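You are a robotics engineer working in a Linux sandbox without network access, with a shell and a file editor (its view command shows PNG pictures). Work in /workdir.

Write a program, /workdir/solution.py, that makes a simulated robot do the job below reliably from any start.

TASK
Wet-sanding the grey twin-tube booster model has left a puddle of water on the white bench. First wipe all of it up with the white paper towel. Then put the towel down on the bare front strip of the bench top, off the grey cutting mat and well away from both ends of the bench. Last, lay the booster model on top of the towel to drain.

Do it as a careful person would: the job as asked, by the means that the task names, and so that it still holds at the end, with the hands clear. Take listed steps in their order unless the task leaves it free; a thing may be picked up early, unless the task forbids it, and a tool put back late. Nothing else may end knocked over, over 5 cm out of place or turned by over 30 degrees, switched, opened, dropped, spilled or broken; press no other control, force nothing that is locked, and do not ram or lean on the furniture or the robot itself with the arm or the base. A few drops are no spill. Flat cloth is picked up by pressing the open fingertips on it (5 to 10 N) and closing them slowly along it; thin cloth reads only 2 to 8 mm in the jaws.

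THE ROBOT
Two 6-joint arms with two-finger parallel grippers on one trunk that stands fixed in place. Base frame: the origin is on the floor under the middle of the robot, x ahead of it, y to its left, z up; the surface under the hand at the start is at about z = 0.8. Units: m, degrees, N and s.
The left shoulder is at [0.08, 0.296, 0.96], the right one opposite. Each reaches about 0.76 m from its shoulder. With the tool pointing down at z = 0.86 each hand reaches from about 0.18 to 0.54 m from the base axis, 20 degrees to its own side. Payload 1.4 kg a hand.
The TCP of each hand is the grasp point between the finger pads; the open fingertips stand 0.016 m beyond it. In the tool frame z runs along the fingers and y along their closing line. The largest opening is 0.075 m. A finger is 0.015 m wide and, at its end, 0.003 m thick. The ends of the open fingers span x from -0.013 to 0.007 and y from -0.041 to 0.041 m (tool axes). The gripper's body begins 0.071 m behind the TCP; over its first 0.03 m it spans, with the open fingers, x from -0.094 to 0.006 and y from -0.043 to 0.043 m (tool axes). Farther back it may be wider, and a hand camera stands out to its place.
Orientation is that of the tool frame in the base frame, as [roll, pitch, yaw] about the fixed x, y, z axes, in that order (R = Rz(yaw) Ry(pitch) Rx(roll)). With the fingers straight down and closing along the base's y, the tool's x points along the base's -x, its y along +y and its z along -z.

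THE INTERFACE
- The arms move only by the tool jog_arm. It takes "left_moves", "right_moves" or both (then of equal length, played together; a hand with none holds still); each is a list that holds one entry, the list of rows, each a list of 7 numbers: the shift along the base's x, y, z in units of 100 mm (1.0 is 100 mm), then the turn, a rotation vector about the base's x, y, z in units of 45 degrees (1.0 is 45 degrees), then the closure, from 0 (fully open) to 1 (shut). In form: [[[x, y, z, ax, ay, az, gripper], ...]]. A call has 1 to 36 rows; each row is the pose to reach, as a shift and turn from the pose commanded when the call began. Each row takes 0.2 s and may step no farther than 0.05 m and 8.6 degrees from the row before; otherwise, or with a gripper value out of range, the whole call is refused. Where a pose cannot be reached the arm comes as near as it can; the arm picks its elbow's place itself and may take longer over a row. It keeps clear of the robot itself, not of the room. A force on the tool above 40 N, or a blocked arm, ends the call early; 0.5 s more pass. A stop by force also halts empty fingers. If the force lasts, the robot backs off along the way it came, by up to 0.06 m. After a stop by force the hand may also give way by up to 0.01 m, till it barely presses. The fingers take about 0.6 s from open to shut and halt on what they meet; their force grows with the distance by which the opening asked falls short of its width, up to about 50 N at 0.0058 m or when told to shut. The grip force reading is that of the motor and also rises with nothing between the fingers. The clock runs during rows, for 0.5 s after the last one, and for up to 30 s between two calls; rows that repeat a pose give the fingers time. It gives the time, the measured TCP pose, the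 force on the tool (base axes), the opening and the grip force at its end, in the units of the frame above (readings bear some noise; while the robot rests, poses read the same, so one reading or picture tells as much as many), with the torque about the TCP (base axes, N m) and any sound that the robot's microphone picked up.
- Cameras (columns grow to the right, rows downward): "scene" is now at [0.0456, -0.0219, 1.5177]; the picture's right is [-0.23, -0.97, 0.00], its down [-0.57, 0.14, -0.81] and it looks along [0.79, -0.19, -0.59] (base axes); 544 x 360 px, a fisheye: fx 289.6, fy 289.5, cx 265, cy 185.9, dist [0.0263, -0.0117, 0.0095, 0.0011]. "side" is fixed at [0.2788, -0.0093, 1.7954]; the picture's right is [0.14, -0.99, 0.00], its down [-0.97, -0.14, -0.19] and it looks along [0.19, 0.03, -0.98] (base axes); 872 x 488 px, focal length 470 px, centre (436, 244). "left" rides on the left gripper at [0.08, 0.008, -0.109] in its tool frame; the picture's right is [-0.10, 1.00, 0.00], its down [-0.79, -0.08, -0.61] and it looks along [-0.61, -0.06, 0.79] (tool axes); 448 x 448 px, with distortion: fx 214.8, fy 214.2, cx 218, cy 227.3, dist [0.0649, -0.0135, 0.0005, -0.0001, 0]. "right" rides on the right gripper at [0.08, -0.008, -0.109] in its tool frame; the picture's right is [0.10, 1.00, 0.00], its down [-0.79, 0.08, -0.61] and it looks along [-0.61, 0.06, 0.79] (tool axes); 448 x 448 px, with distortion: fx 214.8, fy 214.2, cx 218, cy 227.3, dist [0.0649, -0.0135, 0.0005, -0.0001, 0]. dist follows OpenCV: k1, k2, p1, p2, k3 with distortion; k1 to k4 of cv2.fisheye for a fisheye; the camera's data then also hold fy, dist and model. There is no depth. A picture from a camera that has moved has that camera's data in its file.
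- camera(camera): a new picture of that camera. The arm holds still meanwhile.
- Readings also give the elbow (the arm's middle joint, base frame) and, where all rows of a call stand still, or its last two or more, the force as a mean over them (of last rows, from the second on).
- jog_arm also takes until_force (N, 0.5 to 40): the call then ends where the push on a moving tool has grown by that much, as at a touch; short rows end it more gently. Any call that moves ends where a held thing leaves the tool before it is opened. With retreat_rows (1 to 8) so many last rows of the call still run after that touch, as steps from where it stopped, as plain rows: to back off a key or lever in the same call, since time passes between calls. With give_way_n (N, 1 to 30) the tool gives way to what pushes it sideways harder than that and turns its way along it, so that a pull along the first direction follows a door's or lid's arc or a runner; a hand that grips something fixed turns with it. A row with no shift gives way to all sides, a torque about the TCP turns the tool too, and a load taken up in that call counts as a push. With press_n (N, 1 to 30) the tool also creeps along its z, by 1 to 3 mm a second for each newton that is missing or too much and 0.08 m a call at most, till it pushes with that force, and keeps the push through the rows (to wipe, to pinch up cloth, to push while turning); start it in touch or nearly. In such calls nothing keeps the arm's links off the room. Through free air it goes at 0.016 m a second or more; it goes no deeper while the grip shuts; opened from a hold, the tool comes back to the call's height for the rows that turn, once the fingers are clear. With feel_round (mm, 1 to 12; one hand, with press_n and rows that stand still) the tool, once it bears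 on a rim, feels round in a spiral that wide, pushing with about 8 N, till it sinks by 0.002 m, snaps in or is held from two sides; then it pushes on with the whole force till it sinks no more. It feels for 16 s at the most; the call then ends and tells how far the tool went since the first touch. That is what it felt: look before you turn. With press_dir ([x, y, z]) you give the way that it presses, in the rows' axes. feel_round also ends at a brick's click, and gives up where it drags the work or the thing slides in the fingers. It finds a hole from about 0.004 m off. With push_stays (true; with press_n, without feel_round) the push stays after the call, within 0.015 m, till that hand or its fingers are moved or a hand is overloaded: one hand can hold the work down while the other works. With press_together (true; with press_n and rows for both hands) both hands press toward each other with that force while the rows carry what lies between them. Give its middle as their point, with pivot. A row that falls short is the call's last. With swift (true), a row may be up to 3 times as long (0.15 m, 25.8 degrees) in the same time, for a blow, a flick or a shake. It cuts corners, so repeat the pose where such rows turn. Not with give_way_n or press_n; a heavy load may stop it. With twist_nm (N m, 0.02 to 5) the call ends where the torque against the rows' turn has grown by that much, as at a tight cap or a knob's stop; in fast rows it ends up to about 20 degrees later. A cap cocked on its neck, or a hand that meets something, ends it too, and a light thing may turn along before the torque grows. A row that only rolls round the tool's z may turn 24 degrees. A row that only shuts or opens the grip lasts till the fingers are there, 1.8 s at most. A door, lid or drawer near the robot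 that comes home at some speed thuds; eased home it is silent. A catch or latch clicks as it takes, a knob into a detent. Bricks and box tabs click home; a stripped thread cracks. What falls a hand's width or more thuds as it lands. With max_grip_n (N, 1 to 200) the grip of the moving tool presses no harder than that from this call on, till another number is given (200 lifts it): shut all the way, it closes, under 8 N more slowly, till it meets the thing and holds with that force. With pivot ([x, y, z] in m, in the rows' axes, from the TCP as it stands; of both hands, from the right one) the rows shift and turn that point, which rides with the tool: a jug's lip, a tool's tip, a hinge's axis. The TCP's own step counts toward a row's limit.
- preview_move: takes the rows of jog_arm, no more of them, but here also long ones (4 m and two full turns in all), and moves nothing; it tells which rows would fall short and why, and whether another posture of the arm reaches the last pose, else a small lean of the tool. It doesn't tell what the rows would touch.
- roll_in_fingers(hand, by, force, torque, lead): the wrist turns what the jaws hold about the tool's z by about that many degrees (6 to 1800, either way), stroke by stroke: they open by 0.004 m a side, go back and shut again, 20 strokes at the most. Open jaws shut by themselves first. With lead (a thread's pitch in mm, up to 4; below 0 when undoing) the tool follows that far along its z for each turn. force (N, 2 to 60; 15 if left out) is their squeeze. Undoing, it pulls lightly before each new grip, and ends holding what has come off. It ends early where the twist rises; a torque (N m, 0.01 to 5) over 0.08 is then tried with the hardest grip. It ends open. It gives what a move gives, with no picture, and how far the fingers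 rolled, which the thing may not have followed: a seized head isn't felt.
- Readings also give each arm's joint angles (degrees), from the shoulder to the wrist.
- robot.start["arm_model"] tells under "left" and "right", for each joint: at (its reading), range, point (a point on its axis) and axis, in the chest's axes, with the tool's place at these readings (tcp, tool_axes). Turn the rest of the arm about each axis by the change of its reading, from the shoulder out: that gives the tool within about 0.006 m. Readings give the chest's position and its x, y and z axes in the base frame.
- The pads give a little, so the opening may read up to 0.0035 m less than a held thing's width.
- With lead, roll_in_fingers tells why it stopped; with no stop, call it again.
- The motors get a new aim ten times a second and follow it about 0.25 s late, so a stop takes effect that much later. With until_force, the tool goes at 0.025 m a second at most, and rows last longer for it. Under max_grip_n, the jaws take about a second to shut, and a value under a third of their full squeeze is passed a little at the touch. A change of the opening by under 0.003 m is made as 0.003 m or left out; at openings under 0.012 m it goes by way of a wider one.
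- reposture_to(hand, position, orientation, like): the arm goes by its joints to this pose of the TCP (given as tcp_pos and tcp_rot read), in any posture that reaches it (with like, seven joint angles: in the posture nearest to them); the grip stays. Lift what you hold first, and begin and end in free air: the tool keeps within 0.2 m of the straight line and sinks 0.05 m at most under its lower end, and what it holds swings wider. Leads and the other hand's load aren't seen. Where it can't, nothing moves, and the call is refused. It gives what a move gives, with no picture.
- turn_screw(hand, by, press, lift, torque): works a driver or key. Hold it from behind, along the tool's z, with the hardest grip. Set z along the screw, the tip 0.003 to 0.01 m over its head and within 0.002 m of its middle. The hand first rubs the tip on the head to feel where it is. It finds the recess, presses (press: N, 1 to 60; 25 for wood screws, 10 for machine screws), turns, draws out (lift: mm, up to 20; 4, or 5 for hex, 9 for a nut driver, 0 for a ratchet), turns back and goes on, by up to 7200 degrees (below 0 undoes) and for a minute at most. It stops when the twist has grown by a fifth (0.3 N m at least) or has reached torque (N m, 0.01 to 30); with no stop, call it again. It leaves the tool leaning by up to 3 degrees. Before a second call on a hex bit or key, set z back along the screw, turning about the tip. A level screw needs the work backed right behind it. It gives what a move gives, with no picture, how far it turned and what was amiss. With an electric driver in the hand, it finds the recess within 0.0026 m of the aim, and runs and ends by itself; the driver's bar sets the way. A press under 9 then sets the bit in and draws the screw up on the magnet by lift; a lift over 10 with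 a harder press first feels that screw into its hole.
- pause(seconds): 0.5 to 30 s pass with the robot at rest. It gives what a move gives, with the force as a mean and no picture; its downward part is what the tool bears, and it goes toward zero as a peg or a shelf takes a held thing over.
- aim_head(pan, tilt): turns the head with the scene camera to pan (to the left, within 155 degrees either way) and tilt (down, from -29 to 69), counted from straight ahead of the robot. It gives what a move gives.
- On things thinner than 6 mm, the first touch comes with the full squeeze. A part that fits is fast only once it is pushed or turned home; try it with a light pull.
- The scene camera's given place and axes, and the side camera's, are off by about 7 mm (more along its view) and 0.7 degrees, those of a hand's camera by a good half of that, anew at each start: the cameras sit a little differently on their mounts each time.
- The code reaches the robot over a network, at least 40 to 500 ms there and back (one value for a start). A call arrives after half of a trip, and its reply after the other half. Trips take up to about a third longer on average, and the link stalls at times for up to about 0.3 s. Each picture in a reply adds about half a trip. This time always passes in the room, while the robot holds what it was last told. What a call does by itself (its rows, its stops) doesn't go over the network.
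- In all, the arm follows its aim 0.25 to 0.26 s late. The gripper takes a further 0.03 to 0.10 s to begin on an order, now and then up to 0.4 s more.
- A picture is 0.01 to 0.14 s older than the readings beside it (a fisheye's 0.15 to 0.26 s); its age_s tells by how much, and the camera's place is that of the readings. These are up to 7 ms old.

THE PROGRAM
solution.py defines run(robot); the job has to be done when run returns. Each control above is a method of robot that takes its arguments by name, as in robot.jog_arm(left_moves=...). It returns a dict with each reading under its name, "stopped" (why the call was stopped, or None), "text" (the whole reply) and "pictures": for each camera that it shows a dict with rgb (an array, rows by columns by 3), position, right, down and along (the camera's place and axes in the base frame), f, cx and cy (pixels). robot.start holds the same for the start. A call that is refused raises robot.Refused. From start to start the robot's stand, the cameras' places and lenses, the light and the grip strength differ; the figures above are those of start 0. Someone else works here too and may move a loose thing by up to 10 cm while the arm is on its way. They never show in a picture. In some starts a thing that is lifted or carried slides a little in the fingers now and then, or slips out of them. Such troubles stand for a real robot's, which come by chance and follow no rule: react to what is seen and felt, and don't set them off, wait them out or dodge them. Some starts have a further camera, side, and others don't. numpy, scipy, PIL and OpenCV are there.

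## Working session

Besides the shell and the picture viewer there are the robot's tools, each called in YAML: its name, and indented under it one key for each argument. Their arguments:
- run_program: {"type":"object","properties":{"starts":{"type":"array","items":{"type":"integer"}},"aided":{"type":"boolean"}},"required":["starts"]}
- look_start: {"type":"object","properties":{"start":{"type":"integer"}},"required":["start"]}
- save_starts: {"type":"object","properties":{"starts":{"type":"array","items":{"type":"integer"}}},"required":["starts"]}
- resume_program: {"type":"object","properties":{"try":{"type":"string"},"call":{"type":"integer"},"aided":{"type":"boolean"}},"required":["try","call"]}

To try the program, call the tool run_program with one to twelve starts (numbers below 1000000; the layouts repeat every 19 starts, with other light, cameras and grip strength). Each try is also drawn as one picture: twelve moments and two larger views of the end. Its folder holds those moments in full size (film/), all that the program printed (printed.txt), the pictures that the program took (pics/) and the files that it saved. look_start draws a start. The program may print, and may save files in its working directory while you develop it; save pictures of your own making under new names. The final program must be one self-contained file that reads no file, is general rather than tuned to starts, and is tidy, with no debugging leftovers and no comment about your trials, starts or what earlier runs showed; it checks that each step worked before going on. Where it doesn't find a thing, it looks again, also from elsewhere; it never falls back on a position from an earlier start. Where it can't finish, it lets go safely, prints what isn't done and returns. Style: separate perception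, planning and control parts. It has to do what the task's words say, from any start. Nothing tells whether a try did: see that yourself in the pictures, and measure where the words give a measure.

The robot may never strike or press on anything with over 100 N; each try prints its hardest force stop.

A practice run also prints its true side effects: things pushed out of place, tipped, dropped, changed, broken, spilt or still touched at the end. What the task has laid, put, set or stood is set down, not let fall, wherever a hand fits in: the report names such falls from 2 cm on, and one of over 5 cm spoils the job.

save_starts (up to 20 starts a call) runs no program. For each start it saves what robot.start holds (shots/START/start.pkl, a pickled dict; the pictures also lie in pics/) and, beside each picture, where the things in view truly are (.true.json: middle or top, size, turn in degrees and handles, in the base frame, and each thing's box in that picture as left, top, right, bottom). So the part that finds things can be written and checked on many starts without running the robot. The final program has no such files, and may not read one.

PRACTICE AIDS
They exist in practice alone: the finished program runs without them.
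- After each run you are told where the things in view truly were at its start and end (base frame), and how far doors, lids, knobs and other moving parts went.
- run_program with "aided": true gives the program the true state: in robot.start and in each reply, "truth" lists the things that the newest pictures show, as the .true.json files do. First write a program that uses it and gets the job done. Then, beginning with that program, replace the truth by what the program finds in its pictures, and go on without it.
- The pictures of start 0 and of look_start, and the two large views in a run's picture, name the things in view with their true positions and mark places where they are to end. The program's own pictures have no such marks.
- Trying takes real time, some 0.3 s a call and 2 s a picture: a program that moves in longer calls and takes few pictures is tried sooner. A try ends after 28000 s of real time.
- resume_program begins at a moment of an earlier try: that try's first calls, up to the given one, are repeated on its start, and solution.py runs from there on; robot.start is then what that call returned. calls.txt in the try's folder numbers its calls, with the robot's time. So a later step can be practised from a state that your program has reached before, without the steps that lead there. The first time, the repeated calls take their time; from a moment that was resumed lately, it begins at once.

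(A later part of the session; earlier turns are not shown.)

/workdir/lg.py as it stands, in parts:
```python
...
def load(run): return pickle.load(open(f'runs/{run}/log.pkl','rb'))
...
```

```bash
cd /workdir && cat mk2.sh && cat src/a_head.py && cat src/b_see.py
```

```text
cat src/a_head.py src/b_see.py src/c_plan.py src/d_do.py > final.py
if [ "$1" = final ]; then cp final.py solution.py; else (cat final.py src/z_dev.py; [ -n "$2" ] && cat src/$2.py; echo "DEV=dict($1)") > solution.py; fi
python -m pyflakes final.py 2>/dev/null; python -c "import ast;ast.parse(open('solution.py').read())"
"""Wipe up the puddle with the paper towel, put the towel down on the front strip and lay the booster on it.

The right hand pinches one corner of the towel and tows it off the mat, the left hand pinches the next corner.
Stretched between them, the towel is drawn over the puddle and back, and stays where the last stroke ends.
One hand then carries the booster over by one of its tubes. Lengths are in metres, angles in degrees.
"""
from typing import NamedTuple

import cv2
import numpy as np
from scipy import ndimage
from scipy.spatial.transform import Rotation

HANDS = ("left", "right")
SIDE = {"left": 1, "right": -1}
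BENCH_Z = 0.8
TOWEL_LENGTH, TOWEL_WIDTH = 0.28, 0.155
TUBE_LENGTH, TUBE_RADIUS, TUBE_SPACING = 0.222, 0.015, 0.044
TUBE_Z = BENCH_Z + TUBE_RADIUS + 0.002
MAX_OPENING = 0.075
FINGERTIP = np.array([0.007, 0.0, 0.016])       # the edge of the fingertips that a leaning hand rests on
UP = np.array([0.0, 0.0, 1.0])


def heading(angle):
    """Level unit vector for an angle."""
    return np.array([np.cos(np.radians(angle)), np.sin(np.radians(angle)), 0.0])


def bearing(vector):
    return np.degrees(np.arctan2(vector[1], vector[0]))


def wrap(angle, period=360):
    return (angle + period / 2) % period - period / 2


def at_height(point, z):
    return np.array([point[0], point[1], z])


def level(vector):
    return at_height(vector, 0.0)


def turn(axis, angle):
    return Rotation.from_rotvec(np.radians(angle) * axis).as_matrix()


def tool_axes(yaw, lean=0.0, towards=None):
    """Fingers down, closing across `yaw`, their tips swung by `lean` in the direction `towards`."""
    hinge = heading((yaw if towards is None else towards) - 90)
    return turn(hinge, lean) @ turn(UP, yaw) @ np.diag([-1.0, 1.0, -1.0])


# ---------------------------------------------------------------- perception

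CLEAR_EDGE, CLEAR_TOWEL, CLEAR_BOOSTER = 0.3, 0.45, 0.75     # the least scores that count as seen


class Found(NamedTuple):
    """Something seen on the bench. `size` runs along and across `angle`."""
    place: np.ndarray
    angle: float
    score: float = 0.0
    size: tuple = ()

    def offset(self, points):
        """How far points lie along and across from here."""
        return (points - self.place) @ heading(self.angle), (points - self.place) @ heading(self.angle + 90)

    def covers(self, points, margin):
        along, across = self.offset(points)
        return (abs(along) < self.size[0] / 2 + margin) & (abs(across) < self.size[1] / 2 + margin)


def strongest(findings, enough=0.0):
    """The finding with the highest score, if any reaches `enough`."""
    return max((found for found in findings if found and found.score >= enough),
               key=lambda found: found.score, default=None)


class Camera:
    """One picture with its lens, split into log brightness, greenness and a mask of the usable pixels."""

    def __init__(self, picture, shift=0.0):
        self.position = np.array(picture["position"]) + shift
        self.axes = Rotation.from_matrix([picture["right"], picture["down"], picture["along"]]).as_matrix()
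        self.focal = np.array([picture["f"], picture.get("fy", picture["f"])])
        self.centre = np.array([picture["cx"], picture["cy"]])
        self.dist = np.array(picture.get("dist", np.zeros(5)))
        self.fisheye = picture.get("model") == "fisheye"
        rgb = np.asarray(picture["rgb"], np.float32)
        red, green, blue = cv2.split(np.log(cv2.GaussianBlur(rgb, (0, 0), 0.6) + 4))
        self.bright = (red + green + blue) / 3
        self.washed_out = (rgb.max(axis=2) > 252).astype(np.float32)
        # Paper and water are a little greener than the bench, in sun and shade alike.
        self.green = green - (red + blue) / 2
        self.usable = np.ones_like(self.bright)

    def project(self, points):
        seen = (points - self.position) @ self.axes.T
        x, y = np.moveaxis(seen[..., :2] / np.maximum(seen[..., 2:], 1e-3), -1, 0)
        k, r2 = self.dist, x * x + y * y
        if self.fisheye:
            angle = np.arctan(np.sqrt(r2))
            scale = angle * np.polyval([*k[3::-1], 1], angle ** 2) / np.sqrt(r2 + 1e-12)
            bent = x * scale, y * scale
        else:
            scale = np.polyval([k[4], k[1], k[0], 1], np.minimum(r2, 3.5))
            bent = (x * scale + 2 * k[2] * x * y + k[3] * (r2 + 2 * x * x),
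                    y * scale + 2 * k[3] * x * y + k[2] * (r2 + 2 * y * y))
        return np.stack(bent, axis=-1) * self.focal + self.centre

    def fingertip_error(self, place, axes):
        """How far (tool axes) this hand camera is off its given place, from where its shut fingers end."""
        tip = place + axes @ FINGERTIP
        expected = self.project(tip)
        left, top = np.round(expected).astype(int) - 30
        window = np.exp(self.bright[top:top + 61, left:left + 61])
        patches, _ = ndimage.label(window < np.mean(np.percentile(window, [2, 70])))
        fingers = patches[-1, window[-1].argmin()]
        rows, columns = np.nonzero(patches == fingers)
        if not fingers or rows.min() < 5:
            return np.zeros(3)
        seen = np.array([left + columns[rows < rows.min() + 6].mean(), top + rows.min() - 0.5])
        return axes.T @ self.axes[:2].T @ ((expected - seen) / self.focal * np.linalg.norm(tip - self.position))

    def mask_gripper(self, place, axes, opening):
        """Take the fingers and the body of the hand that carries this camera out of the picture."""
        parts = [[(x, side * (opening / 2 + y), z) for front, thick, z in ((0.008, 0.007, 0.02), (0.014, 0.031, -0.055))
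                  for x in (-0.016, front) for y in (-0.003, thick)] for side in (1, -1)]
        parts.append([(x, y, z) for x in (-0.1, 0.012) for y in (-0.056, 0.056) for z in (-0.066, -0.1)])
        for corners in parts:
            outline = self.project(place + np.array(corners) @ axes.T)
            cv2.fillConvexPoly(self.usable, cv2.convexHull(outline.astype(np.int32)), 0)


class Plan:
    """A picture redrawn as seen from straight above. Axis 0 runs along `angle`, axis 1 to the left of it."""

    def __init__(self, camera, centre, reach, step, angle=0.0):
        self.centre, self.step, self.angle = centre, step, angle
        self.along, self.across = np.meshgrid(*[np.arange(-round(r / step), round(r / step) + 1) * step
                                                for r in np.broadcast_to(reach, 2)], indexing="ij")
        self.points = centre + self.along[..., None] * heading(angle) + self.across[..., None] * heading(angle + 90)
        pixels = camera.project(self.points).astype(np.float32)
        self.bright, self.green, self.washed_out, self.usable = (
            cv2.remap(layer, pixels, None, cv2.INTER_LINEAR)
            for layer in (camera.bright, camera.green, camera.washed_out, camera.usable))

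    def box(self, layer, along, across):
        """For every point, the mean of a layer over a rectangle that is given relative to this point."""
        spans = np.sort([along, across]) / self.step
        rows, columns = 2 * np.round((spans[:, 1] - spans[:, 0] - 1) / 2).clip(0).astype(int) + 1
        shift = -np.round(spans.mean(axis=1)).astype(int)
        return np.roll(cv2.blur(np.asarray(layer, np.float32), (columns, rows)), shift, (0, 1))

    def step_up(self, layer, axis, depth=0.009):
        """How clearly (-1 to 1) a layer steps up by 1 or more across every point, going along an axis."""
        def band(values, near, far):
            return self.box(values, *[(near, far), (-0.006, 0.006)][::1 - 2 * axis])
        rise = band(layer, 0.001, depth) - band(layer, -depth, -0.001)
        rise *= band(self.usable, -depth, depth) > 0.99
        return rise / ndimage.maximum_filter1d(abs(rise), 2 * round(depth / self.step) + 1, axis).clip(1)

    def paper_edges(self):
        """Where paper begins, going along axis 0 and going along axis 1."""
        paper = self.bright / 0.1 + self.green / 0.024
        return self.step_up(paper, 0), self.step_up(paper, 1)


def best_match(camera, rate, centre, radius, extent, step, angles):
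    """The place within `radius` and the angle at which `rate` (a plan to a map of scores) is highest."""
    def best(centre, radius, step, angle):
        plan = Plan(camera, centre, radius + np.array(extent), step, angle)
        scores = np.where(np.hypot(plan.along, plan.across) <= radius, rate(plan), -np.inf)
        index = np.unravel_index(scores.argmax(), scores.shape)
        return Found(plan.points[index], angle, float(scores[index]))
    rough = max((best(centre, radius, 2 * step, angle) for angle in angles), key=lambda found: found.score)
    return max((best(rough.place, 0.012, step, rough.angle + change) for change in range(-3, 4)),
               key=lambda found: found.score)


def find_flat_towel(camera, centre, radius):
    """The towel as a rectangle of its full size."""
    length, width = TOWEL_LENGTH / 2, TOWEL_WIDTH / 2

    def rate(plan):
        ends, sides = plan.paper_edges()
        outline = sum(width * sign * plan.box(ends, (-sign * length,) * 2, (-width, width))
                      + length * sign * plan.box(sides, (-length, length), (-sign * width,) * 2) for sign in (1, -1))
        white = np.percentile(plan.bright[plan.usable > 0.99], 85) if plan.usable.any() else 0
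        dark = plan.box(plan.bright < white - 0.4, (0.01 - length, length - 0.01), (0.01 - width, width - 0.01))
        return outline / (2 * length + 2 * width) - dark
    found = best_match(camera, rate, at_height(centre, BENCH_Z), radius, (0.16, 0.1), 0.002, range(-90, 90, 4))
    return found._replace(size=(TOWEL_LENGTH, TOWEL_WIDTH))


def find_corner(camera, guess, side, radius):
    """A corner of the towel near a guess. Its long edge leaves along the angle, with the paper to `side` of it.

    An edge that lies in a washed-out part of the picture is taken from the guess, and the score is then 0."""
    def edges(plan):
        ends, sides = plan.paper_edges()
        long = plan.box(side * sides, (0.004, 0.08), (0, 0)) - 0.5 * plan.box(side * sides, (-0.03, -0.012), (0, 0))
        return long, plan.box(ends, (0, 0), (side * 0.004, side * 0.07))

    def rate(plan):
        long, short = edges(plan)
        return (long + short + np.minimum(long, short)) / 3
    found = best_match(camera, rate, guess.place, radius, (0.1, 0.09), 0.001, guess.angle + np.arange(-20, 21, 4))
    long, short = (float(edge[100, 100]) for edge in edges(Plan(camera, found.place, 0.1, 0.001, found.angle)))
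    if min(long, short) > CLEAR_EDGE:
        return found
    if Plan(camera, guess.place, 0.04, 0.002).washed_out.mean() < 0.25:
        return None
    if long < CLEAR_EDGE or abs(wrap(found.angle - guess.angle)) > 12:
        return guess._replace(score=0.0)
    return Found(found.place + found.offset(guess.place)[0] * heading(found.angle), found.angle)


def find_booster(camera, centre, radius, angles=range(-90, 90, 4), step=0.0015):
    """Two light tubes with a dark gap between them."""
    half, tube = TUBE_LENGTH / 2, TUBE_SPACING / 2

    def rate(plan):
        def strip(layer, middle, width):
            return plan.box(layer, (-0.005, 0.005), (middle - width, middle + width))
        gap = strip(plan.bright, 0, 0.004)
        tubes = np.minimum(strip(plan.bright, tube, 0.009), strip(plan.bright, -tube, 0.009))
        seen = strip(plan.usable, 0, tube + 0.009) > 0.99
        pattern = np.tanh((tubes - gap) / 0.4) * seen
        beyond = sum(plan.box(pattern.clip(0), (sign * (half + 0.006), sign * (half + 0.026)), (0, 0)) for sign in (1, -1))
        inside = plan.box(pattern, (-half, half), (0, 0)) / plan.box(seen, (-half, half), (0, 0)).clip(0.5)
        return inside - 0.15 * beyond
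    return best_match(camera, rate, at_height(centre, TUBE_Z), radius, (0.15, 0.04), step, angles)


class Strip(NamedTuple):
    """The bare part of the bench: x of its front edge and of the mat, y as far as the front edge was seen."""
    front: float
    back: float
    right: float
    left: float
    score: float


def find_strip(camera):
    """Going away from the robot, the picture turns white at the front edge and dark again at the mat."""
    plan = Plan(camera, np.array([0.4, 0.0, BENCH_Z]), (0.33, 1.0), 0.003)
    steps = plan.step_up(plan.bright / 0.12, 0, depth=0.012)[9:-9]
    x, y = plan.points[9:-9, 0, 0], plan.points[0, :, 1]
    profile = steps[:, abs(y) < 0.35].mean(axis=1)
    rises = np.flatnonzero((profile == ndimage.maximum_filter1d(profile, 7)) & (profile > 0.5))
    falls = np.flatnonzero((profile == ndimage.minimum_filter1d(profile, 7)) & (profile < -0.2))
    if not len(rises) or not any(x[falls] > x[rises[0]] + 0.15):
        return None
    back = falls[x[falls] > x[rises[0]] + 0.15][0]
    front = rises[x[rises] < x[back] - 0.15][-1]
    edge = y[ndimage.uniform_filter1d(steps[max(front - 10, 0):front + 5].max(axis=0), 17) > 0.5]
    return Strip(x[front], x[back], edge.min(initial=0), edge.max(initial=0), float(profile[front] - profile[back]))


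def bench_contrast(camera, strip, middle, blur):
    """A plan of the strip, and how much darker and how much greener than the bench around it each point is."""
    centre = np.array([(strip.front + strip.back) / 2, middle, BENCH_Z])
    plan = Plan(camera, centre, ((strip.back - strip.front) / 2 - 0.015, 0.38), 0.002)
    seen = plan.usable > 0.99
    if seen.mean() < 0.2:
        return plan, 0 * plan.bright, 0 * plan.green
    white = np.median(plan.bright[seen])
    seen &= ndimage.minimum_filter(plan.bright, 5) > white - 0.8
    bright = np.where(seen, plan.bright - white, 0)
    around = cv2.medianBlur((bright * 200 + 160).clip(0, 255).astype(np.uint8), 71) / 200 - 0.8
    terms = np.stack([plan.along ** i * plan.across ** j for i in range(2) for j in range(4 - 2 * i)], axis=-1)
    green, bare = cv2.GaussianBlur(np.where(seen, plan.green, np.median(plan.green[seen])), (0, 0), blur / 0.002), seen
    for _ in range(4):
        greener = green - terms @ np.linalg.lstsq(terms[bare], green[bare], rcond=None)[0]
        bare = seen & (abs(greener) <= np.percentile(abs(greener[seen]), 70))
    return plan, cv2.GaussianBlur(around - bright, (0, 0), 1.5) * seen, greener * seen


def find_water(camera, strip, middle, hidden=None):
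    """The largest patch on the strip that is both darker and greener than the bench. Its score is its area."""
    plan, darker, greener = bench_contrast(camera, strip, middle, 0.004)
    wet = np.minimum(darker / 0.15, greener / 0.01)
    patches, count = ndimage.label((wet > 0.4) & (True if hidden is None else ~hidden(plan.points)))
    if not count:
        return None
    patch = patches == 1 + np.argmax(ndimage.sum(wet.clip(0, 1), patches, range(1, count + 1)))
    points = plan.points[patch]
    low, high = points.min(axis=0), points.max(axis=0)
    return Found((low + high) / 2, 0.0, float(wet[patch].clip(0, 1).sum() * plan.step ** 2), tuple(high - low)[:2])


def find_laid_towel(camera, strip, middle):
    """The towel on the strip in whatever shape: middle, direction, length and width. Its score is its area."""
    plan, _, greener = bench_contrast(camera, strip, middle, 0.006)
    patches, count = ndimage.label(ndimage.binary_opening(greener > 0.006, np.ones((9, 9))))
    if not count:
        return None
    patch = patches == 1 + np.argmax(np.bincount(patches.ravel())[1:])
    points = plan.points[ndimage.binary_fill_holes(patch)]
    spread, directions = np.linalg.eigh(np.cov(points[:, :2].T))
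    return Found(points.mean(axis=0), wrap(bearing(directions[:, 1]) - 90, 180) + 90,
                 len(points) * plan.step ** 2, tuple(np.sqrt(12 * spread[::-1])))


class Sight:
    """Takes the pictures, and keeps what has been learnt about how each camera is off its given place."""

    def __init__(self, robot, arms):
        self.robot, self.arms = robot, arms
        self.shifts = {name: np.zeros(3) for name in ("scene", "side") if name in robot.start["pictures"]}
        self.mounts = {hand: np.zeros(3) for hand in HANDS}
        self.pictures = {}

    def take(self, name):
        return self.robot.camera(camera=name)["pictures"][name]

    def overhead(self):
        self.pictures = {name: self.take(name) for name in self.shifts}
        return [Camera(picture, self.shifts[name]) for name, picture in self.pictures.items()]

    def from_hand(self, hand):
        place, axes = self.arms.pose(hand)
        camera = Camera(self.take(hand), axes @ self.mounts[hand])
        camera.mask_gripper(place, axes, self.arms.opening(hand))
        return camera

    def align_hand(self, hand):
        """With the fingers shut above the white bench: make the camera see them where they are."""
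        self.mounts[hand] = Camera(self.take(hand)).fingertip_error(*self.arms.pose(hand))

    def align_overhead(self, corner, side):
        """Make the overhead cameras see a corner of the towel where a hand has seen it from close by."""
        for name, picture in self.pictures.items():
            seen = find_corner(Camera(picture), corner, side, 0.035)
            if seen and seen.score:
                self.shifts[name] = corner.place - seen.place
```

```bash
cd /workdir && cat src/c_plan.py && cat src/d_do.py
```

```text
# ---------------------------------------------------------------- planning

SHOULDER = {hand: np.array([0.06, 0.3 * SIDE[hand], 0.96]) for hand in HANDS}
PARK = {hand: (np.array([0.25, 0.45 * SIDE[hand], 1.0]), tool_axes(0)) for hand in HANDS}
PINCH_OPENING = 0.05
PINCH_DEPTH, PINCH_INSET = 0.018, 0.031         # of the fingertips' middle, from the short and the long edge
TOW_Z = BENCH_Z + 0.028
TRAIL, TRAIL_SKEW = 0.215, 21                   # a towed sheet turns about a point this far from its pinched corner
HANG = 0.11                                     # of the towel below the fingers
STRETCH_AXES = {"left": tool_axes(-80, 12, -30), "right": tool_axes(80, 31, 52)}


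def lookout_pose(hand, place):
    """A pose from which this hand's camera overlooks a place, or as near to it as the arm gets."""
    away = level(place - SHOULDER[hand])
    angle = bearing(away)
    return at_height(SHOULDER[hand] + np.clip(np.linalg.norm(away), 0.25, 0.5) * heading(angle), 1.0), tool_axes(angle, 10)


def corner_for(hand, towel):
    """The corner on this hand's side of the long edge that faces the robot (or will, once the towel is turned)."""
    angle, (length, width) = wrap(towel.angle - 45, 180) + 45, towel.size
    place = towel.place + SIDE[hand] * length / 2 * heading(angle) + width / 2 * heading(angle + 90)
    return Found(place, wrap(angle + 180 * (hand == "left")))


def towel_from(hand, tip, angle):
    """Where a flat towel lies that this hand has pinched, if its long edge leaves the hand along `angle`."""
    middle = (tip + (TOWEL_LENGTH / 2 - PINCH_DEPTH) * heading(angle)
              + SIDE[hand] * (TOWEL_WIDTH / 2 - PINCH_INSET) * heading(angle + 90))
    return Found(at_height(middle, BENCH_Z), angle, size=(TOWEL_LENGTH, TOWEL_WIDTH))


def pinch_pose(hand, corner, lean):
    """Both fingertips on the paper, closing across the long edge. A corner that was only guessed gets more room."""
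    room = 0.0 if corner.score else 0.008
    tip = (corner.place + (PINCH_DEPTH + room) * heading(corner.angle)
           + SIDE[hand] * (PINCH_INSET + room / 2) * heading(corner.angle + 90))
    axes = tool_axes(corner.angle, lean)
    return tip - axes @ FINGERTIP, axes


def tow_path(start, angle, strip):
    """A way for the right hand that leaves the towel flat along the strip, its far end in reach of the left hand.

    The sheet follows like a trailer: it is drawn off the mat, swung round its axle, and backed up if need be.
    Returns the poses and the direction of the long edge at the end."""
    place, trail = at_height(start, TOW_Z), angle - TRAIL_SKEW
    axle, poses = place + TRAIL * heading(trail), []
    if angle < 60:
        near = max(strip.front + 0.02, 0.21)
        stops = [np.array([(start[0] + near) / 2, start[1] - 0.035, TOW_Z]), np.array([near, start[1] - 0.055, TOW_Z])]
        poses += [(stops[0], tool_axes(angle + 15, 12)), (stops[1], tool_axes(angle + 35))]
        for point in np.concatenate([np.linspace(place, stops[0]), np.linspace(*stops)]):
            trail = bearing(axle - point)
            axle = point + TRAIL * heading(trail)
        poses += [(axle - TRAIL * heading(t), tool_axes(max(t + 20, angle + 35), 4)) for t in np.linspace(trail, 70, 6)[1:]]
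        place, trail = poses[-1][0], 70
    free = corner_for("left", towel_from("right", place, trail + TRAIL_SKEW))
    back_up = np.clip(-0.045 - free.place[1], 0, 0.1)
    poses.append((place + back_up * heading(trail), tool_axes(min(trail + 18, 90), 8)))
    return poses, trail + TRAIL_SKEW


class Stroke(NamedTuple):
    """A move of the stretched towel: x, y and height of the point between the two hands' fingertips."""
    points: list
    speed: float
    soak: float = 0.0


def wipe_outward(water, strip):
    """Lay the towel down before the water, draw it over it away from the robot, and lift it clear."""
    def x(offset):
        return np.clip(water.place[0] + offset, strip.front + 0.05, strip.back - 0.02)
    y = water.place[1] + 0.029
    return [Stroke([(x(-0.12), y, HANG + 0.04)], 0.12),
            Stroke([(x(-0.12), y, HANG + 0.01), (x(-0.015), y, 0.003)], 0.05),
            Stroke([(x(0.065), y, 0.003)], 0.02, soak=6),
            Stroke([(x(0.12), y, 0.003)], 0.02),
            Stroke([(x(0.11), y, 0.08), (x(0.085), y, HANG + 0.04)], 0.04)]


def wipe_back(water, strip):
    """Draw a drier part of the towel back over the same spot. It ends spread on the strip, well off the mat."""
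    y, far = water.place[1] - 0.056, strip.back - 0.036
    end = np.clip(water.place[0] - 0.105, strip.front + 0.07, strip.back - 0.2)
    return [Stroke([(far, y, HANG + 0.035)], 0.05),
            Stroke([(far, y, HANG + 0.005), (far - 0.1, y, 0.003)], 0.05),
            Stroke([((far - 0.1 + end) / 2, y, 0.003)], 0.02),
            Stroke([(end, y, 0.003)], 0.02)]


def stretch_poses(points, span):
    return {hand: [(np.array([x, y + SIDE[hand] * span / 2, BENCH_Z + height]) - axes @ FINGERTIP, axes)
                   for x, y, height in points] for hand, axes in STRETCH_AXES.items()}


def tube_grasp(booster, lean, way_round):
    """The left hand's fingers round the middle of the nearer tube, leaning away from the shoulder."""
    outward = bearing(booster.place - SHOULDER["left"])
    across = outward + wrap(booster.angle + 90 - outward, 180)
    axes = tool_axes(across + 90 * way_round, lean, across)
    return booster.place - TUBE_SPACING / 2 * heading(across) - (0.003 + lean / 4000) * axes[:, 2], axes


def set_down_poses(grasp, booster, towel):
    """Poses of the hand that lay the booster lengthwise on the middle of the towel, the smaller turn first."""
    place, axes = grasp
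    least = wrap(towel.angle - booster.angle, 180)
    return [(at_height(towel.place, TUBE_Z) + turn(UP, by) @ (place - booster.place), turn(UP, by) @ axes)
            for by in (least, wrap(least + 180))]


def lies_on(booster, towel):
    """Both tubes rest on the towel over nearly their whole length."""
    feet = [booster.place + along * heading(booster.angle) + across * heading(booster.angle + 90)
            for along in (-0.4 * TUBE_LENGTH, 0.4 * TUBE_LENGTH) for across in (-TUBE_SPACING / 2, TUBE_SPACING / 2)]
    return bool(towel.covers(np.array(feet), 0.002).all())


def well_placed(towel, strip):
    """On the bare strip, off the mat and far from where the bench's front edge ends."""
    along, across = (size / 2 * heading(towel.angle + by) for size, by in zip(towel.size, (0, 90)))
    reach_x, reach_y, _ = abs(along) + abs(across)
    x, y, _ = towel.place
    return (strip.front < x - reach_x and x + reach_x < strip.back
            and strip.right + 0.2 < y - reach_y and y + reach_y < strip.left - 0.2)


# ---------------------------------------------------------------- control

class Unfinished(Exception):
    """The job can't go on; the text says why."""


class Arms:
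    """Moves the hands through poses given in the base frame, and keeps the latest readings."""

    def __init__(self, robot):
        self.robot, self.state = robot, robot.start
        self.aim = {hand: self.pose(hand) for hand in HANDS}
        self.width = {hand: self.opening(hand) for hand in HANDS}

    def pose(self, hand):
        return (np.array(self.state[hand + "_tcp_pos"]),
                Rotation.from_euler("xyz", self.state[hand + "_tcp_rot"], degrees=True).as_matrix())

    def tip(self, hand):
        place, axes = self.pose(hand)
        return place + axes @ FINGERTIP

    def opening(self, hand):
        return self.state[hand + "_opening"]

    def holds_paper(self, hand):
        return self.width[hand] == 0 and self.opening(hand) > 0.0002

    def rows(self, hand, path):
        start, start_axes = self.aim[hand]
        return [[[*((place - start) * 10).tolist(),
                  *(Rotation.from_matrix(axes @ start_axes.T).as_rotvec(degrees=True) / 45).tolist(),
                  float(np.clip(1 - width / MAX_OPENING, 0, 1))] for place, axes, width in path]]

    def can_reach(self, hand, *poses):
        """Whether the hand gets through these poses, and through the last with a little reach to spare."""
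        place, axes = poses[-1]
        beyond = place + 0.012 * heading(bearing(place - SHOULDER[hand]))
        path = [(*pose, self.width[hand]) for pose in (*poses, (beyond, axes))]
        return "short" not in self.robot.preview_move(**{hand + "_moves": self.rows(hand, path)})["text"]

    def play(self, paths, **options):
        """Run rows of (place, axes, opening). False if they were cut short."""
        for first in range(0, max(map(len, paths.values())), 36):
            parts = {hand: path[first:first + 36] for hand, path in paths.items()}
            self.state = self.robot.jog_arm(**{hand + "_moves": self.rows(hand, part) for hand, part in parts.items()},
                                            **options)
            cut_short = self.state["stopped"] or "out of reach" in self.state["text"]
            for hand, part in parts.items():
                self.aim[hand], self.width[hand] = self.pose(hand) if cut_short else part[-1][:2], part[-1][2]
            if cut_short:
                return False
        return True

    def move(self, ways, speed, opening=None, **options):
        """Take each hand through its list of poses in straight lines, all hands in step."""
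        paths = {hand: [] for hand in ways}
        here = {hand: self.aim[hand] for hand in ways}
        for goals in zip(*ways.values()):
            legs = {hand: (place - here[hand][0], Rotation.from_matrix(axes @ here[hand][1].T).as_rotvec())
                    for hand, (place, axes) in zip(ways, goals)}
            count = int(np.ceil(max(max(np.linalg.norm(shift) / (0.2 * speed), np.degrees(np.linalg.norm(spin)) / 7, 1)
                                    for shift, spin in legs.values())))
            for hand, (shift, spin) in legs.items():
                (place, axes), width = here[hand], self.width[hand] if opening is None else opening
                paths[hand] += [(place + shift * part, Rotation.from_rotvec(spin * part).as_matrix() @ axes, width)
                                for part in np.arange(1, count + 1) / count]
                here[hand] = paths[hand][-1][:2]
        return self.play(paths, **options)

    def close_in(self, hand, place, axes, speed, opening=None):
        """A short last move, aimed off by as much as the soft arm now stands beside its aim."""
        lag = level(self.pose(hand)[0] - self.aim[hand][0])
        return self.move({hand: [(place - lag.clip(-0.012, 0.012), axes)]}, speed, opening)

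    def fingers(self, hands, openings, **options):
        return self.play({hand: [(*self.aim[hand], width) for width in openings] for hand in hands}, **options)

    def wait(self, seconds):
        self.state = self.robot.pause(seconds=seconds)

    def park(self, *hands):
        """Straight up and out of the cameras' way, with the fingers shut once they are clear."""
        rise = {hand: [(at_height(self.aim[hand][0], max(self.aim[hand][0][2], BENCH_Z + 0.09)), self.aim[hand][1])]
                for hand in hands}
        if any(self.pose(hand)[0][2] < BENCH_Z + 0.07 for hand in hands):
            self.move(rise, 0.12)
        for _ in range(2):
            if self.move({hand: [PARK[hand]] for hand in hands}, 0.22, 0.0, max_grip_n=200):
                break

    def level_fingers(self, hand, press):
        """Roll a pressing hand until the torque says that both fingertips bear the load."""
        place, axes = self.aim[hand]
        hinge = np.cross(axes[:, 1], UP)
        roll, step, before = 0.0, 1.0, 0.0
        for _ in range(10):
            share = np.dot(self.state[hand + "_torque"], hinge) / (press["press_n"] * self.width[hand] / 2)
            step /= 2 if share * before < 0 else 1
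            if abs(share) < 0.45 or step < 0.2:
                break
            roll, before = roll + step * np.sign(share), share
            self.play({hand: [(place, turn(hinge, -roll) @ axes, self.width[hand])] * 2}, **press)

    def pinch_up(self, hand, place, axes):
        """Press the open fingertips on the paper, close them along it and lift a little."""
        self.close_in(hand, place + 0.014 * UP, axes, 0.08, PINCH_OPENING)
        forward = heading(bearing(-axes[:, 0]))
        # A straight push makes the soft arm creep outward, so it slants back a little.
        press = {"press_n": 9, "press_dir": (-UP - 0.25 * forward).tolist()}
        self.fingers([hand], [PINCH_OPENING] * 12, **press)
        self.level_fingers(hand, press)
        self.fingers([hand], np.linspace(PINCH_OPENING, 0, 9)[1:], **press)
        self.move({hand: [(self.aim[hand][0] + 0.05 * UP, axes)]}, 0.08)
        self.aim[hand] = self.pose(hand)[0] + 0.005 * UP, axes
        return self.holds_paper(hand)


class Job:
    """The three steps, each checked by sight or feel and tried again where it didn't work."""

    def __init__(self, robot):
        self.robot = robot
        self.arms = Arms(robot)
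        self.sight = Sight(robot, self.arms)
        self.strip = self.water = self.towel = None
        self.misses = 0
        self.to_do = ["wiping up the water", "putting the towel down on the front strip", "laying the booster on the towel"]

    def do(self):
        self.get_ready()
        self.dry_the_bench()
        del self.to_do[0]
        if well_placed(self.towel, self.strip):
            del self.to_do[0]
        self.move_booster()
        del self.to_do[-1]

    def get_ready(self):
        self.arms.park(*HANDS)
        for hand in HANDS:
            self.sight.align_hand(hand)
        for tilt in (52, 44, 62):
            self.arms.state = self.robot.aim_head(pan=0, tilt=tilt)
            self.strip = strongest(map(find_strip, self.sight.overhead()))
            if self.strip:
                return
        raise Unfinished("the bench's front edge and the mat were not seen")

    def search(self, find, place, enough):
        """The best that the overhead cameras find; failing that, what a free hand's camera finds from above."""
        found = strongest(map(find, self.sight.overhead()), enough)
        for hand in sorted(HANDS, key=lambda hand: -SIDE[hand] * place[1]):
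            if not found and not self.arms.holds_paper(hand):
                self.arms.move({hand: [lookout_pose(hand, place)]}, 0.2)
                found = strongest([find(self.sight.from_hand(hand))], enough)
                self.arms.park(hand)
        return found

    def strip_middle(self, y=0.0):
        return np.array([(self.strip.front + self.strip.back) / 2, y, BENCH_Z])

    # ---- the towel

    def dry_the_bench(self):
        for _ in range(16):
            holders = [hand for hand in HANDS if self.arms.holds_paper(hand)]
            if not holders:
                self.take_first_corner()
            elif len(holders) == 1:
                self.take_second_corner(*holders)
            elif not self.wipe():
                self.recover_towel()
            elif self.put_towel_down():
                return
        raise Unfinished("the towel could not be kept in both hands until the bench was dry")

    def find_towel(self):
        """Flat as it lay at first, or in any shape once it has been on the strip."""
        if self.towel:
            y = self.towel.place[1]
            found = self.search(lambda camera: find_laid_towel(camera, self.strip, y), self.towel.place, 0.012)
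            if found:
                return found
        centre = np.array([self.strip.back, 0.0, BENCH_Z])
        for place in (centre + [0.05, -0.12, 0], centre + [0.05, 0.2, 0]):
            found = self.search(lambda camera: find_flat_towel(camera, centre, 0.38), place, CLEAR_TOWEL)
            if found:
                return found
        raise Unfinished("the towel was not found")

    def take_first_corner(self):
        corner = self.pinch("right", corner_for("right", self.find_towel()))
        if corner:
            poses, angle = tow_path(self.arms.pose("right")[0], corner.angle, self.strip)
            if not self.arms.move({"right": poses}, 0.09) and self.arms.holds_paper("right"):
                here = self.arms.pose("right")[0]
                passed = np.argmin([np.linalg.norm(place - here) for place, _ in poses[:-1]] + [np.inf])
                self.arms.move({"right": poses[passed + 1:] or poses}, 0.09)
            self.towel = towel_from("right", self.arms.tip("right"), angle)
        if not self.arms.holds_paper("right"):
            self.arms.park("right")

    def take_second_corner(self, holder):
        hand = HANDS[1 - HANDS.index(holder)]
        if not self.water:
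            self.find_puddle()
        guess, cameras = corner_for(hand, self.towel), self.sight.overhead()
        corner = strongest((find_corner(camera, guess, SIDE[hand], 0.07) for camera in cameras), CLEAR_EDGE)
        if not corner:
            shape = strongest((find_laid_towel(camera, self.strip, guess.place[1]) for camera in cameras), 0.012)
            corner = corner_for(hand, shape) if shape and self.misses else guess
        if not self.pinch(hand, corner._replace(score=0.0)):
            self.arms.park(hand)

    def find_puddle(self):
        self.strip = strongest(map(find_strip, self.sight.overhead())) or self.strip
        for y in (0.1, 0.35, -0.3):
            self.water = self.search(
                lambda camera: find_water(camera, self.strip, y, lambda points: self.towel.covers(points, 0.04)),
                self.strip_middle(y), 8e-4)
            if self.water:
                return
        raise Unfinished("the puddle was not found")

    def pinch(self, hand, corner):
        """Home in on a corner with the hand's camera and pinch it up. Returns the corner if the paper is held."""
        self.misses += 1
        for lean in (20, 28, 36):
            place, axes = pinch_pose(hand, corner, lean)
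            if self.arms.can_reach(hand, (place + 0.09 * UP, axes), (place, axes)):
                break
        for height, radius, speed in ((0.095, 0.055, 0.2), (0.045, 0.025, 0.1)):
            place, axes = pinch_pose(hand, corner, lean)
            self.arms.move({hand: [(place + height * UP, axes)]}, speed)
            seen = find_corner(self.sight.from_hand(hand), corner, SIDE[hand], radius)
            if not seen and self.misses < 3:        # it may have been moved; a crumpled towel shows no clear corner
                return None
            corner = seen or corner
        if corner.score:
            self.sight.align_overhead(corner, SIDE[hand])
        if not self.arms.pinch_up(hand, *pinch_pose(hand, corner, lean)):
            return None
        self.misses = 0
        return corner

    def wipe(self):
        """Draw the stretched towel over the water and back. False if a hand has lost it."""
        def apart():
            return np.linalg.norm(level(self.arms.tip("left") - self.arms.tip("right")))

        def follow(strokes):
            nonlocal span
            for stroke in strokes:
                self.arms.move(stretch_poses(stroke.points, span), stroke.speed)
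                span = min(span + 0.7 * (taut - apart()), taut + 0.02)
                if not all(map(self.arms.holds_paper, HANDS)):
                    return False
                if stroke.soak:
                    self.arms.wait(stroke.soak)
            return True
        taut = apart() - 0.002
        span = taut - 0.004
        x, y, _ = (self.arms.tip("left") + self.arms.tip("right")) / 2
        if not follow([Stroke([(x, y, HANG + 0.04)], 0.08)] + wipe_outward(self.water, self.strip)):
            return False
        rest = strongest((find_water(camera, self.strip, self.water.place[1], lambda points: ~self.water.covers(points, 0.03))
                          for camera in self.sight.overhead()), max(0.4 * self.water.score, 4e-4))
        return (not rest or follow(wipe_outward(rest, self.strip))) and follow(wipe_back(self.water, self.strip))

    def recover_towel(self):
        """After a slip: the empty hand withdraws, and the other lowers the towel, drawing it out along the strip."""
        x, y, _ = (self.arms.tip("left") + self.arms.tip("right")) / 2
        self.towel = Found(np.array([x, y, BENCH_Z]), 90.0, size=(TOWEL_LENGTH, TOWEL_WIDTH))
        self.arms.park(*[hand for hand in HANDS if not self.arms.holds_paper(hand)])
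        for hand in filter(self.arms.holds_paper, HANDS):
            y = np.clip(SIDE[hand] * self.arms.tip(hand)[1] + 0.15, 0.2, 0.38) * SIDE[hand]
            self.arms.move({hand: [(np.array([self.strip.front + 0.12, y, TOW_Z]), tool_axes(-85 * SIDE[hand], 10))]}, 0.08)
            self.towel = towel_from(hand, self.arms.tip(hand), -90 * SIDE[hand])

    def put_towel_down(self):
        """Let go where the last stroke ended, and look. True if no water is left."""
        tips = [self.arms.tip(hand) for hand in HANDS]
        felt = Found(at_height(np.mean(tips, axis=0) + [0.045, 0, 0], BENCH_Z), 90.0,
                     size=(np.linalg.norm(tips[0] - tips[1]) + 2 * PINCH_DEPTH, 0.095))
        self.arms.fingers(HANDS, [0.01, 0.02, 0.03, 0.03])
        self.arms.park(*HANDS)
        cameras = self.sight.overhead()
        shapes = [find_laid_towel(camera, self.strip, felt.place[1]) for camera in cameras]
        self.towel = strongest(shape for shape in shapes if shape and shape.size[0] > 0.85 * felt.size[0]) or felt

        def hidden(points):
            return self.towel.covers(points, 0.025) | ~self.water.covers(points, 0.14)
        if not strongest((find_water(camera, self.strip, felt.place[1], hidden) for camera in cameras), 2e-4):
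            return True
        self.arms.move({"left": [lookout_pose("left", self.water.place)]}, 0.2)
        rest = strongest([find_water(self.sight.from_hand("left"), self.strip, felt.place[1], hidden)], 2e-4)
        self.arms.park("left")
        self.water = rest or self.water
        return not rest

    # ---- the booster

    def move_booster(self):
        place = np.array([self.strip.back, self.towel.place[1], BENCH_Z])
        for _ in range(6):
            booster = self.search(lambda camera: find_booster(camera, place, 0.33), place, CLEAR_BOOSTER)
            if not booster:
                raise Unfinished("the booster was not found")
            if lies_on(booster, self.towel):
                return
            held = self.grasp(booster)
            if held:
                self.set_down(*held)
            self.release()
        raise Unfinished("the booster did not end up on the towel")

    def holds_tube(self):
        return self.arms.width["left"] == 0 and abs(self.arms.opening("left") - 2 * TUBE_RADIUS) < 0.006

    def grasp(self, booster):
        """Home in on the booster with the left hand's camera and grip a tube. Returns grasp and booster if held."""
        for choice in [(lean, way_round) for lean in (20, 28, 36) for way_round in (-1, 1)]:
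            place, axes = tube_grasp(booster, *choice)
            if self.arms.can_reach("left", (place - 0.1 * axes[:, 2], axes), (place, axes)):
                break
        else:
            raise Unfinished("the booster lies out of reach")
        for back, radius, speed in ((0.1, 0.04, 0.2), (0.04, 0.02, 0.08)):
            self.arms.move({"left": [(place - back * axes[:, 2], axes)]}, speed, 0.044)
            seen = find_booster(self.sight.from_hand("left"), booster.place, radius,
                                booster.angle + np.arange(-12, 13, 4), 0.001)
            if seen.score < CLEAR_BOOSTER:
                return None
            booster = Found(seen.place + seen.offset(booster.place)[0] * heading(seen.angle), seen.angle)
            place, axes = tube_grasp(booster, *choice)
        sag = (self.arms.aim["left"][0] - self.arms.pose("left")[0])[2]
        self.arms.close_in("left", place + np.clip(sag, -0.01, 0.01) * UP, axes, 0.03)
        self.arms.fingers(["left"], [0] * 7, max_grip_n=15)
        return ((place, axes), booster) if self.holds_tube() else None

    def set_down(self, grasp, booster):
        """Carry the booster low over the bench and lower it until it rests on the towel."""
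        clear = 0.045 * UP
        self.arms.move({"left": [(grasp[0] + clear + 0.01 * UP, grasp[1])]}, 0.06)
        for place, axes in set_down_poses(grasp, booster, self.towel):
            if self.arms.can_reach("left", (place + clear, axes), (place, axes)):
                break
        if self.holds_tube():
            self.arms.move({"left": [(place + clear, axes)]}, 0.1)
        if self.holds_tube():
            self.arms.close_in("left", place - 0.01 * UP, axes, 0.025)

    def release(self):
        """Open just clear of the tube, draw the fingers out along their length and park."""
        self.arms.fingers(["left"], [0.036, 0.042, 0.042, 0.042])
        place, axes = self.arms.aim["left"]
        self.arms.move({"left": [(place - 0.07 * axes[:, 2], axes)]}, 0.06)
        self.arms.park("left")

    def let_go(self):
        """Lower whatever is still held onto the bench, open the hands and take them away."""
        for hand in HANDS:
            if self.arms.holds_paper(hand):
                place, axes = self.arms.aim[hand]
                self.arms.move({hand: [(at_height(place, TOW_Z), axes)]}, 0.05)
                self.arms.fingers([hand], [0.044] * 4)
        self.arms.park(*HANDS)


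def run(robot):
    job = Job(robot)
    try:
        job.do()
    except (Unfinished, robot.Refused) as trouble:
        print("Stopped:", trouble)
        try:
            job.let_go()
        except robot.Refused as refusal:
            print("The hands could not be cleared:", refusal)
    print("Not done: " + "; ".join(job.to_do) if job.to_do else "Done.")
```

```bash
cd /workdir && cat src/z_dev.py && cat lg.py && ls
```

```text
import pickle as _pk, time as _tm
np.set_printoptions(precision=3, suppress=True, linewidth=200)
class _Log:
    def __init__(s, r):
        s._r = r; s.start = r.start; s.Refused = r.Refused
        if DEV.get('noside'): s.start = dict(r.start); s.start['pictures'] = {k: v for k, v in r.start['pictures'].items() if k != 'side'}
        s.log = [('start', {}, r.start)]; s.tag = ''; s.notes = []; s.clock = 0
    def __getattr__(s, n):
        f = getattr(s._r, n)
        def g(**k):
            r = f(**k); s.log.append((s.tag, n, r)); s.clock = r.get('clock', s.clock) if isinstance(r, dict) else s.clock
            if n == 'jog_arm' and (r['stopped'] or 'out of reach' in r['text']): s.note('CUT', r['stopped'], [x for x in r['text'].split('\n') if 'out of reach' in x])
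            return r
        return g
    def note(s, *a): s.notes.append(' '.join(map(str, (len(s.log) - 1, s.clock, s.tag, *a))))
def _fmt(x):
    if isinstance(x, Found): return '(%.3f,%.3f) a%.0f s%.3g %s' % (*x.place[:2], x.angle, x.score, np.round(x.size, 3))
    if isinstance(x, Strip): return str(np.round(x, 3))
    if isinstance(x, tuple): return '...'
    return str(x)
_run = run
def run(robot):
    r = _Log(robot); t0 = _tm.time(); G = globals()
    def spy(name):
        f = G[name]
        def g(c, *a, **k):
            x = f(c, *a, **k); r.note(name, {544: 'scene', 872: 'side'}.get(c.bright.shape[1], 'hand'), _fmt(x)); return x
        G[name] = g
    for n in 'find_flat_towel find_corner find_booster find_strip find_water find_laid_towel'.split(): spy(n)
    counts = {}
    def trace(C, name):
        f = getattr(C, name)
        def g(self, *a, **k):
            old = r.tag; r.tag = name; counts[name] = counts.get(name, 0) + 1
            if 'pre_' + name in G: G['pre_' + name](self, r, counts[name], *a)
            x = f(self, *a, **k)
            r.note('->', a[0] if a and isinstance(a[0], str) else '', _fmt(x))
            if 'post_' + name in G: G['post_' + name](self, r, counts[name], *a)
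            r.tag = old; return x
        setattr(C, name, g)
    for n in 'get_ready take_first_corner take_second_corner pinch find_puddle wipe recover_towel put_towel_down move_booster grasp set_down release'.split(): trace(Job, n)
    trace(Arms, 'pinch_up'); trace(Arms, 'level_fingers')
    try: _run(r)
    finally:
        _pk.dump(r.log, open('log.pkl', 'wb')); open('notes.txt', 'w').write('\n'.join(r.notes) + '\n')
        print({k: v for k, v in counts.items() if v != {'pinch': 2, 'pinch_up': 2, 'level_fingers': 2}.get(k, 1)}, 'cuts', sum('CUT' in n for n in r.notes), 'real', round(_tm.time() - t0))
def post_get_ready(j, r, n): r.note('mounts', {h: (v * 1000).round() for h, v in j.sight.mounts.items()})
def post_put_towel_down(j, r, n):
    r.note('shifts', {h: (v * 1000).round() for h, v in j.sight.shifts.items()}, 'towel', _fmt(j.towel))
    if DEV.get('inspect'):
        r.tag = 'inspect'; j.arms.move({'left': [(np.array([0.39, j.water.place[1], 0.95]), tool_axes(-20, 10))]}, 0.2); r.camera(camera='left'); j.arms.park('left')
import pickle,numpy as np
from PIL import Image, ImageDraw
def load(run): return pickle.load(open(f'runs/{run}/log.pkl','rb'))
def pics(run,tag=None,cam=None):
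    out=[]
    for t,n,r in load(run):
        if n=='camera' and (tag is None or t==tag or (tag.endswith('*') and t.startswith(tag[:-1]))):
            for c,p in r['pictures'].items():
                if cam is None or c==cam: out.append((t,c,p,r))
    return out
def sheet(ims,cols,labels=None,out='view/a.png',w=None):
    ims=[Image.fromarray(np.ascontiguousarray(i)).convert('RGB') for i in ims]
    if w: ims=[i.resize((w,i.height*w//i.width),Image.BICUBIC) for i in ims]
    W=max(i.width for i in ims); H=max(i.height for i in ims)
    S=Image.new('RGB',(W*cols,H*((len(ims)+cols-1)//cols)))
    for k,i in enumerate(ims):
        if labels: ImageDraw.Draw(i).text((3,3),str(labels[k]),fill=(255,0,0))
        S.paste(i,(W*(k%cols),H*(k//cols)))
    S.save(out)
def truth(r,n):
    for t in r.get('truth',[]):
        if t['name']==n: return t
camlib.py
crops.py
ctl0.py
dump.py
ev.py
ev2.py
ev3.py
expo.py
final.py
kin.py
lg.py
mk.sh
mk2.sh
mont.py
pics
plate.py
probe_lib.py
runs
shots
solution.py
src
start0
t.py
t_run.py
tilt.py
tops.py
view
vp.py
vw.py
```

```bash
cd /workdir && sed -i 's/turn(hinge, -roll)/turn(hinge, roll)/' src/d_do.py && grep -n "roll" src/t_job.py src/t_lib.py 2>/dev/null | head -20; sh mk2.sh "inspect=1"; python - <<'E'
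import glob,pickle
for f in sorted(glob.glob('runs/*/log.pkl')):
    try: L=pickle.load(open(f,'rb'))
    except Exception as e: continue
    for t,n,r in L:
        if n=='preview_move':
            print(f, r['text'][:400]); break
E
```

```text
src/t_job.py:2:    def RR(roll): return Rotation.from_rotvec(np.radians(roll)*heading(yaw)).as_matrix()@tool_axes(yaw,lean)
src/t_job.py:3:    roll=0; R=RR(roll); p=tip-R@FINGERTIP; p[2]=BENCH_Z+0.11
src/t_job.py:10:        s=a.state; Rm=a.pose(h)[1]; x=np.cross(Rm[:,1],UP); v=np.array(s[h+'_torque'])@x/(F*o/2); out.append('%.1f:%.1f'%(roll,v)); return v
src/t_job.py:17:        roll+=step*np.sign(v); last=v
src/t_job.py:18:        a.play({h:[(a.aim[h][0],RR(roll),a.grip[h])]*2},**P)
src/t_job.py:21:    r.tag='pinched'; r.camera(camera=h); R=RR(roll)Traceback (most recent call last):
  File "<stdin>", line 5, in <module>
ValueError: not enough values to unpack (expected 3, got 2)
```

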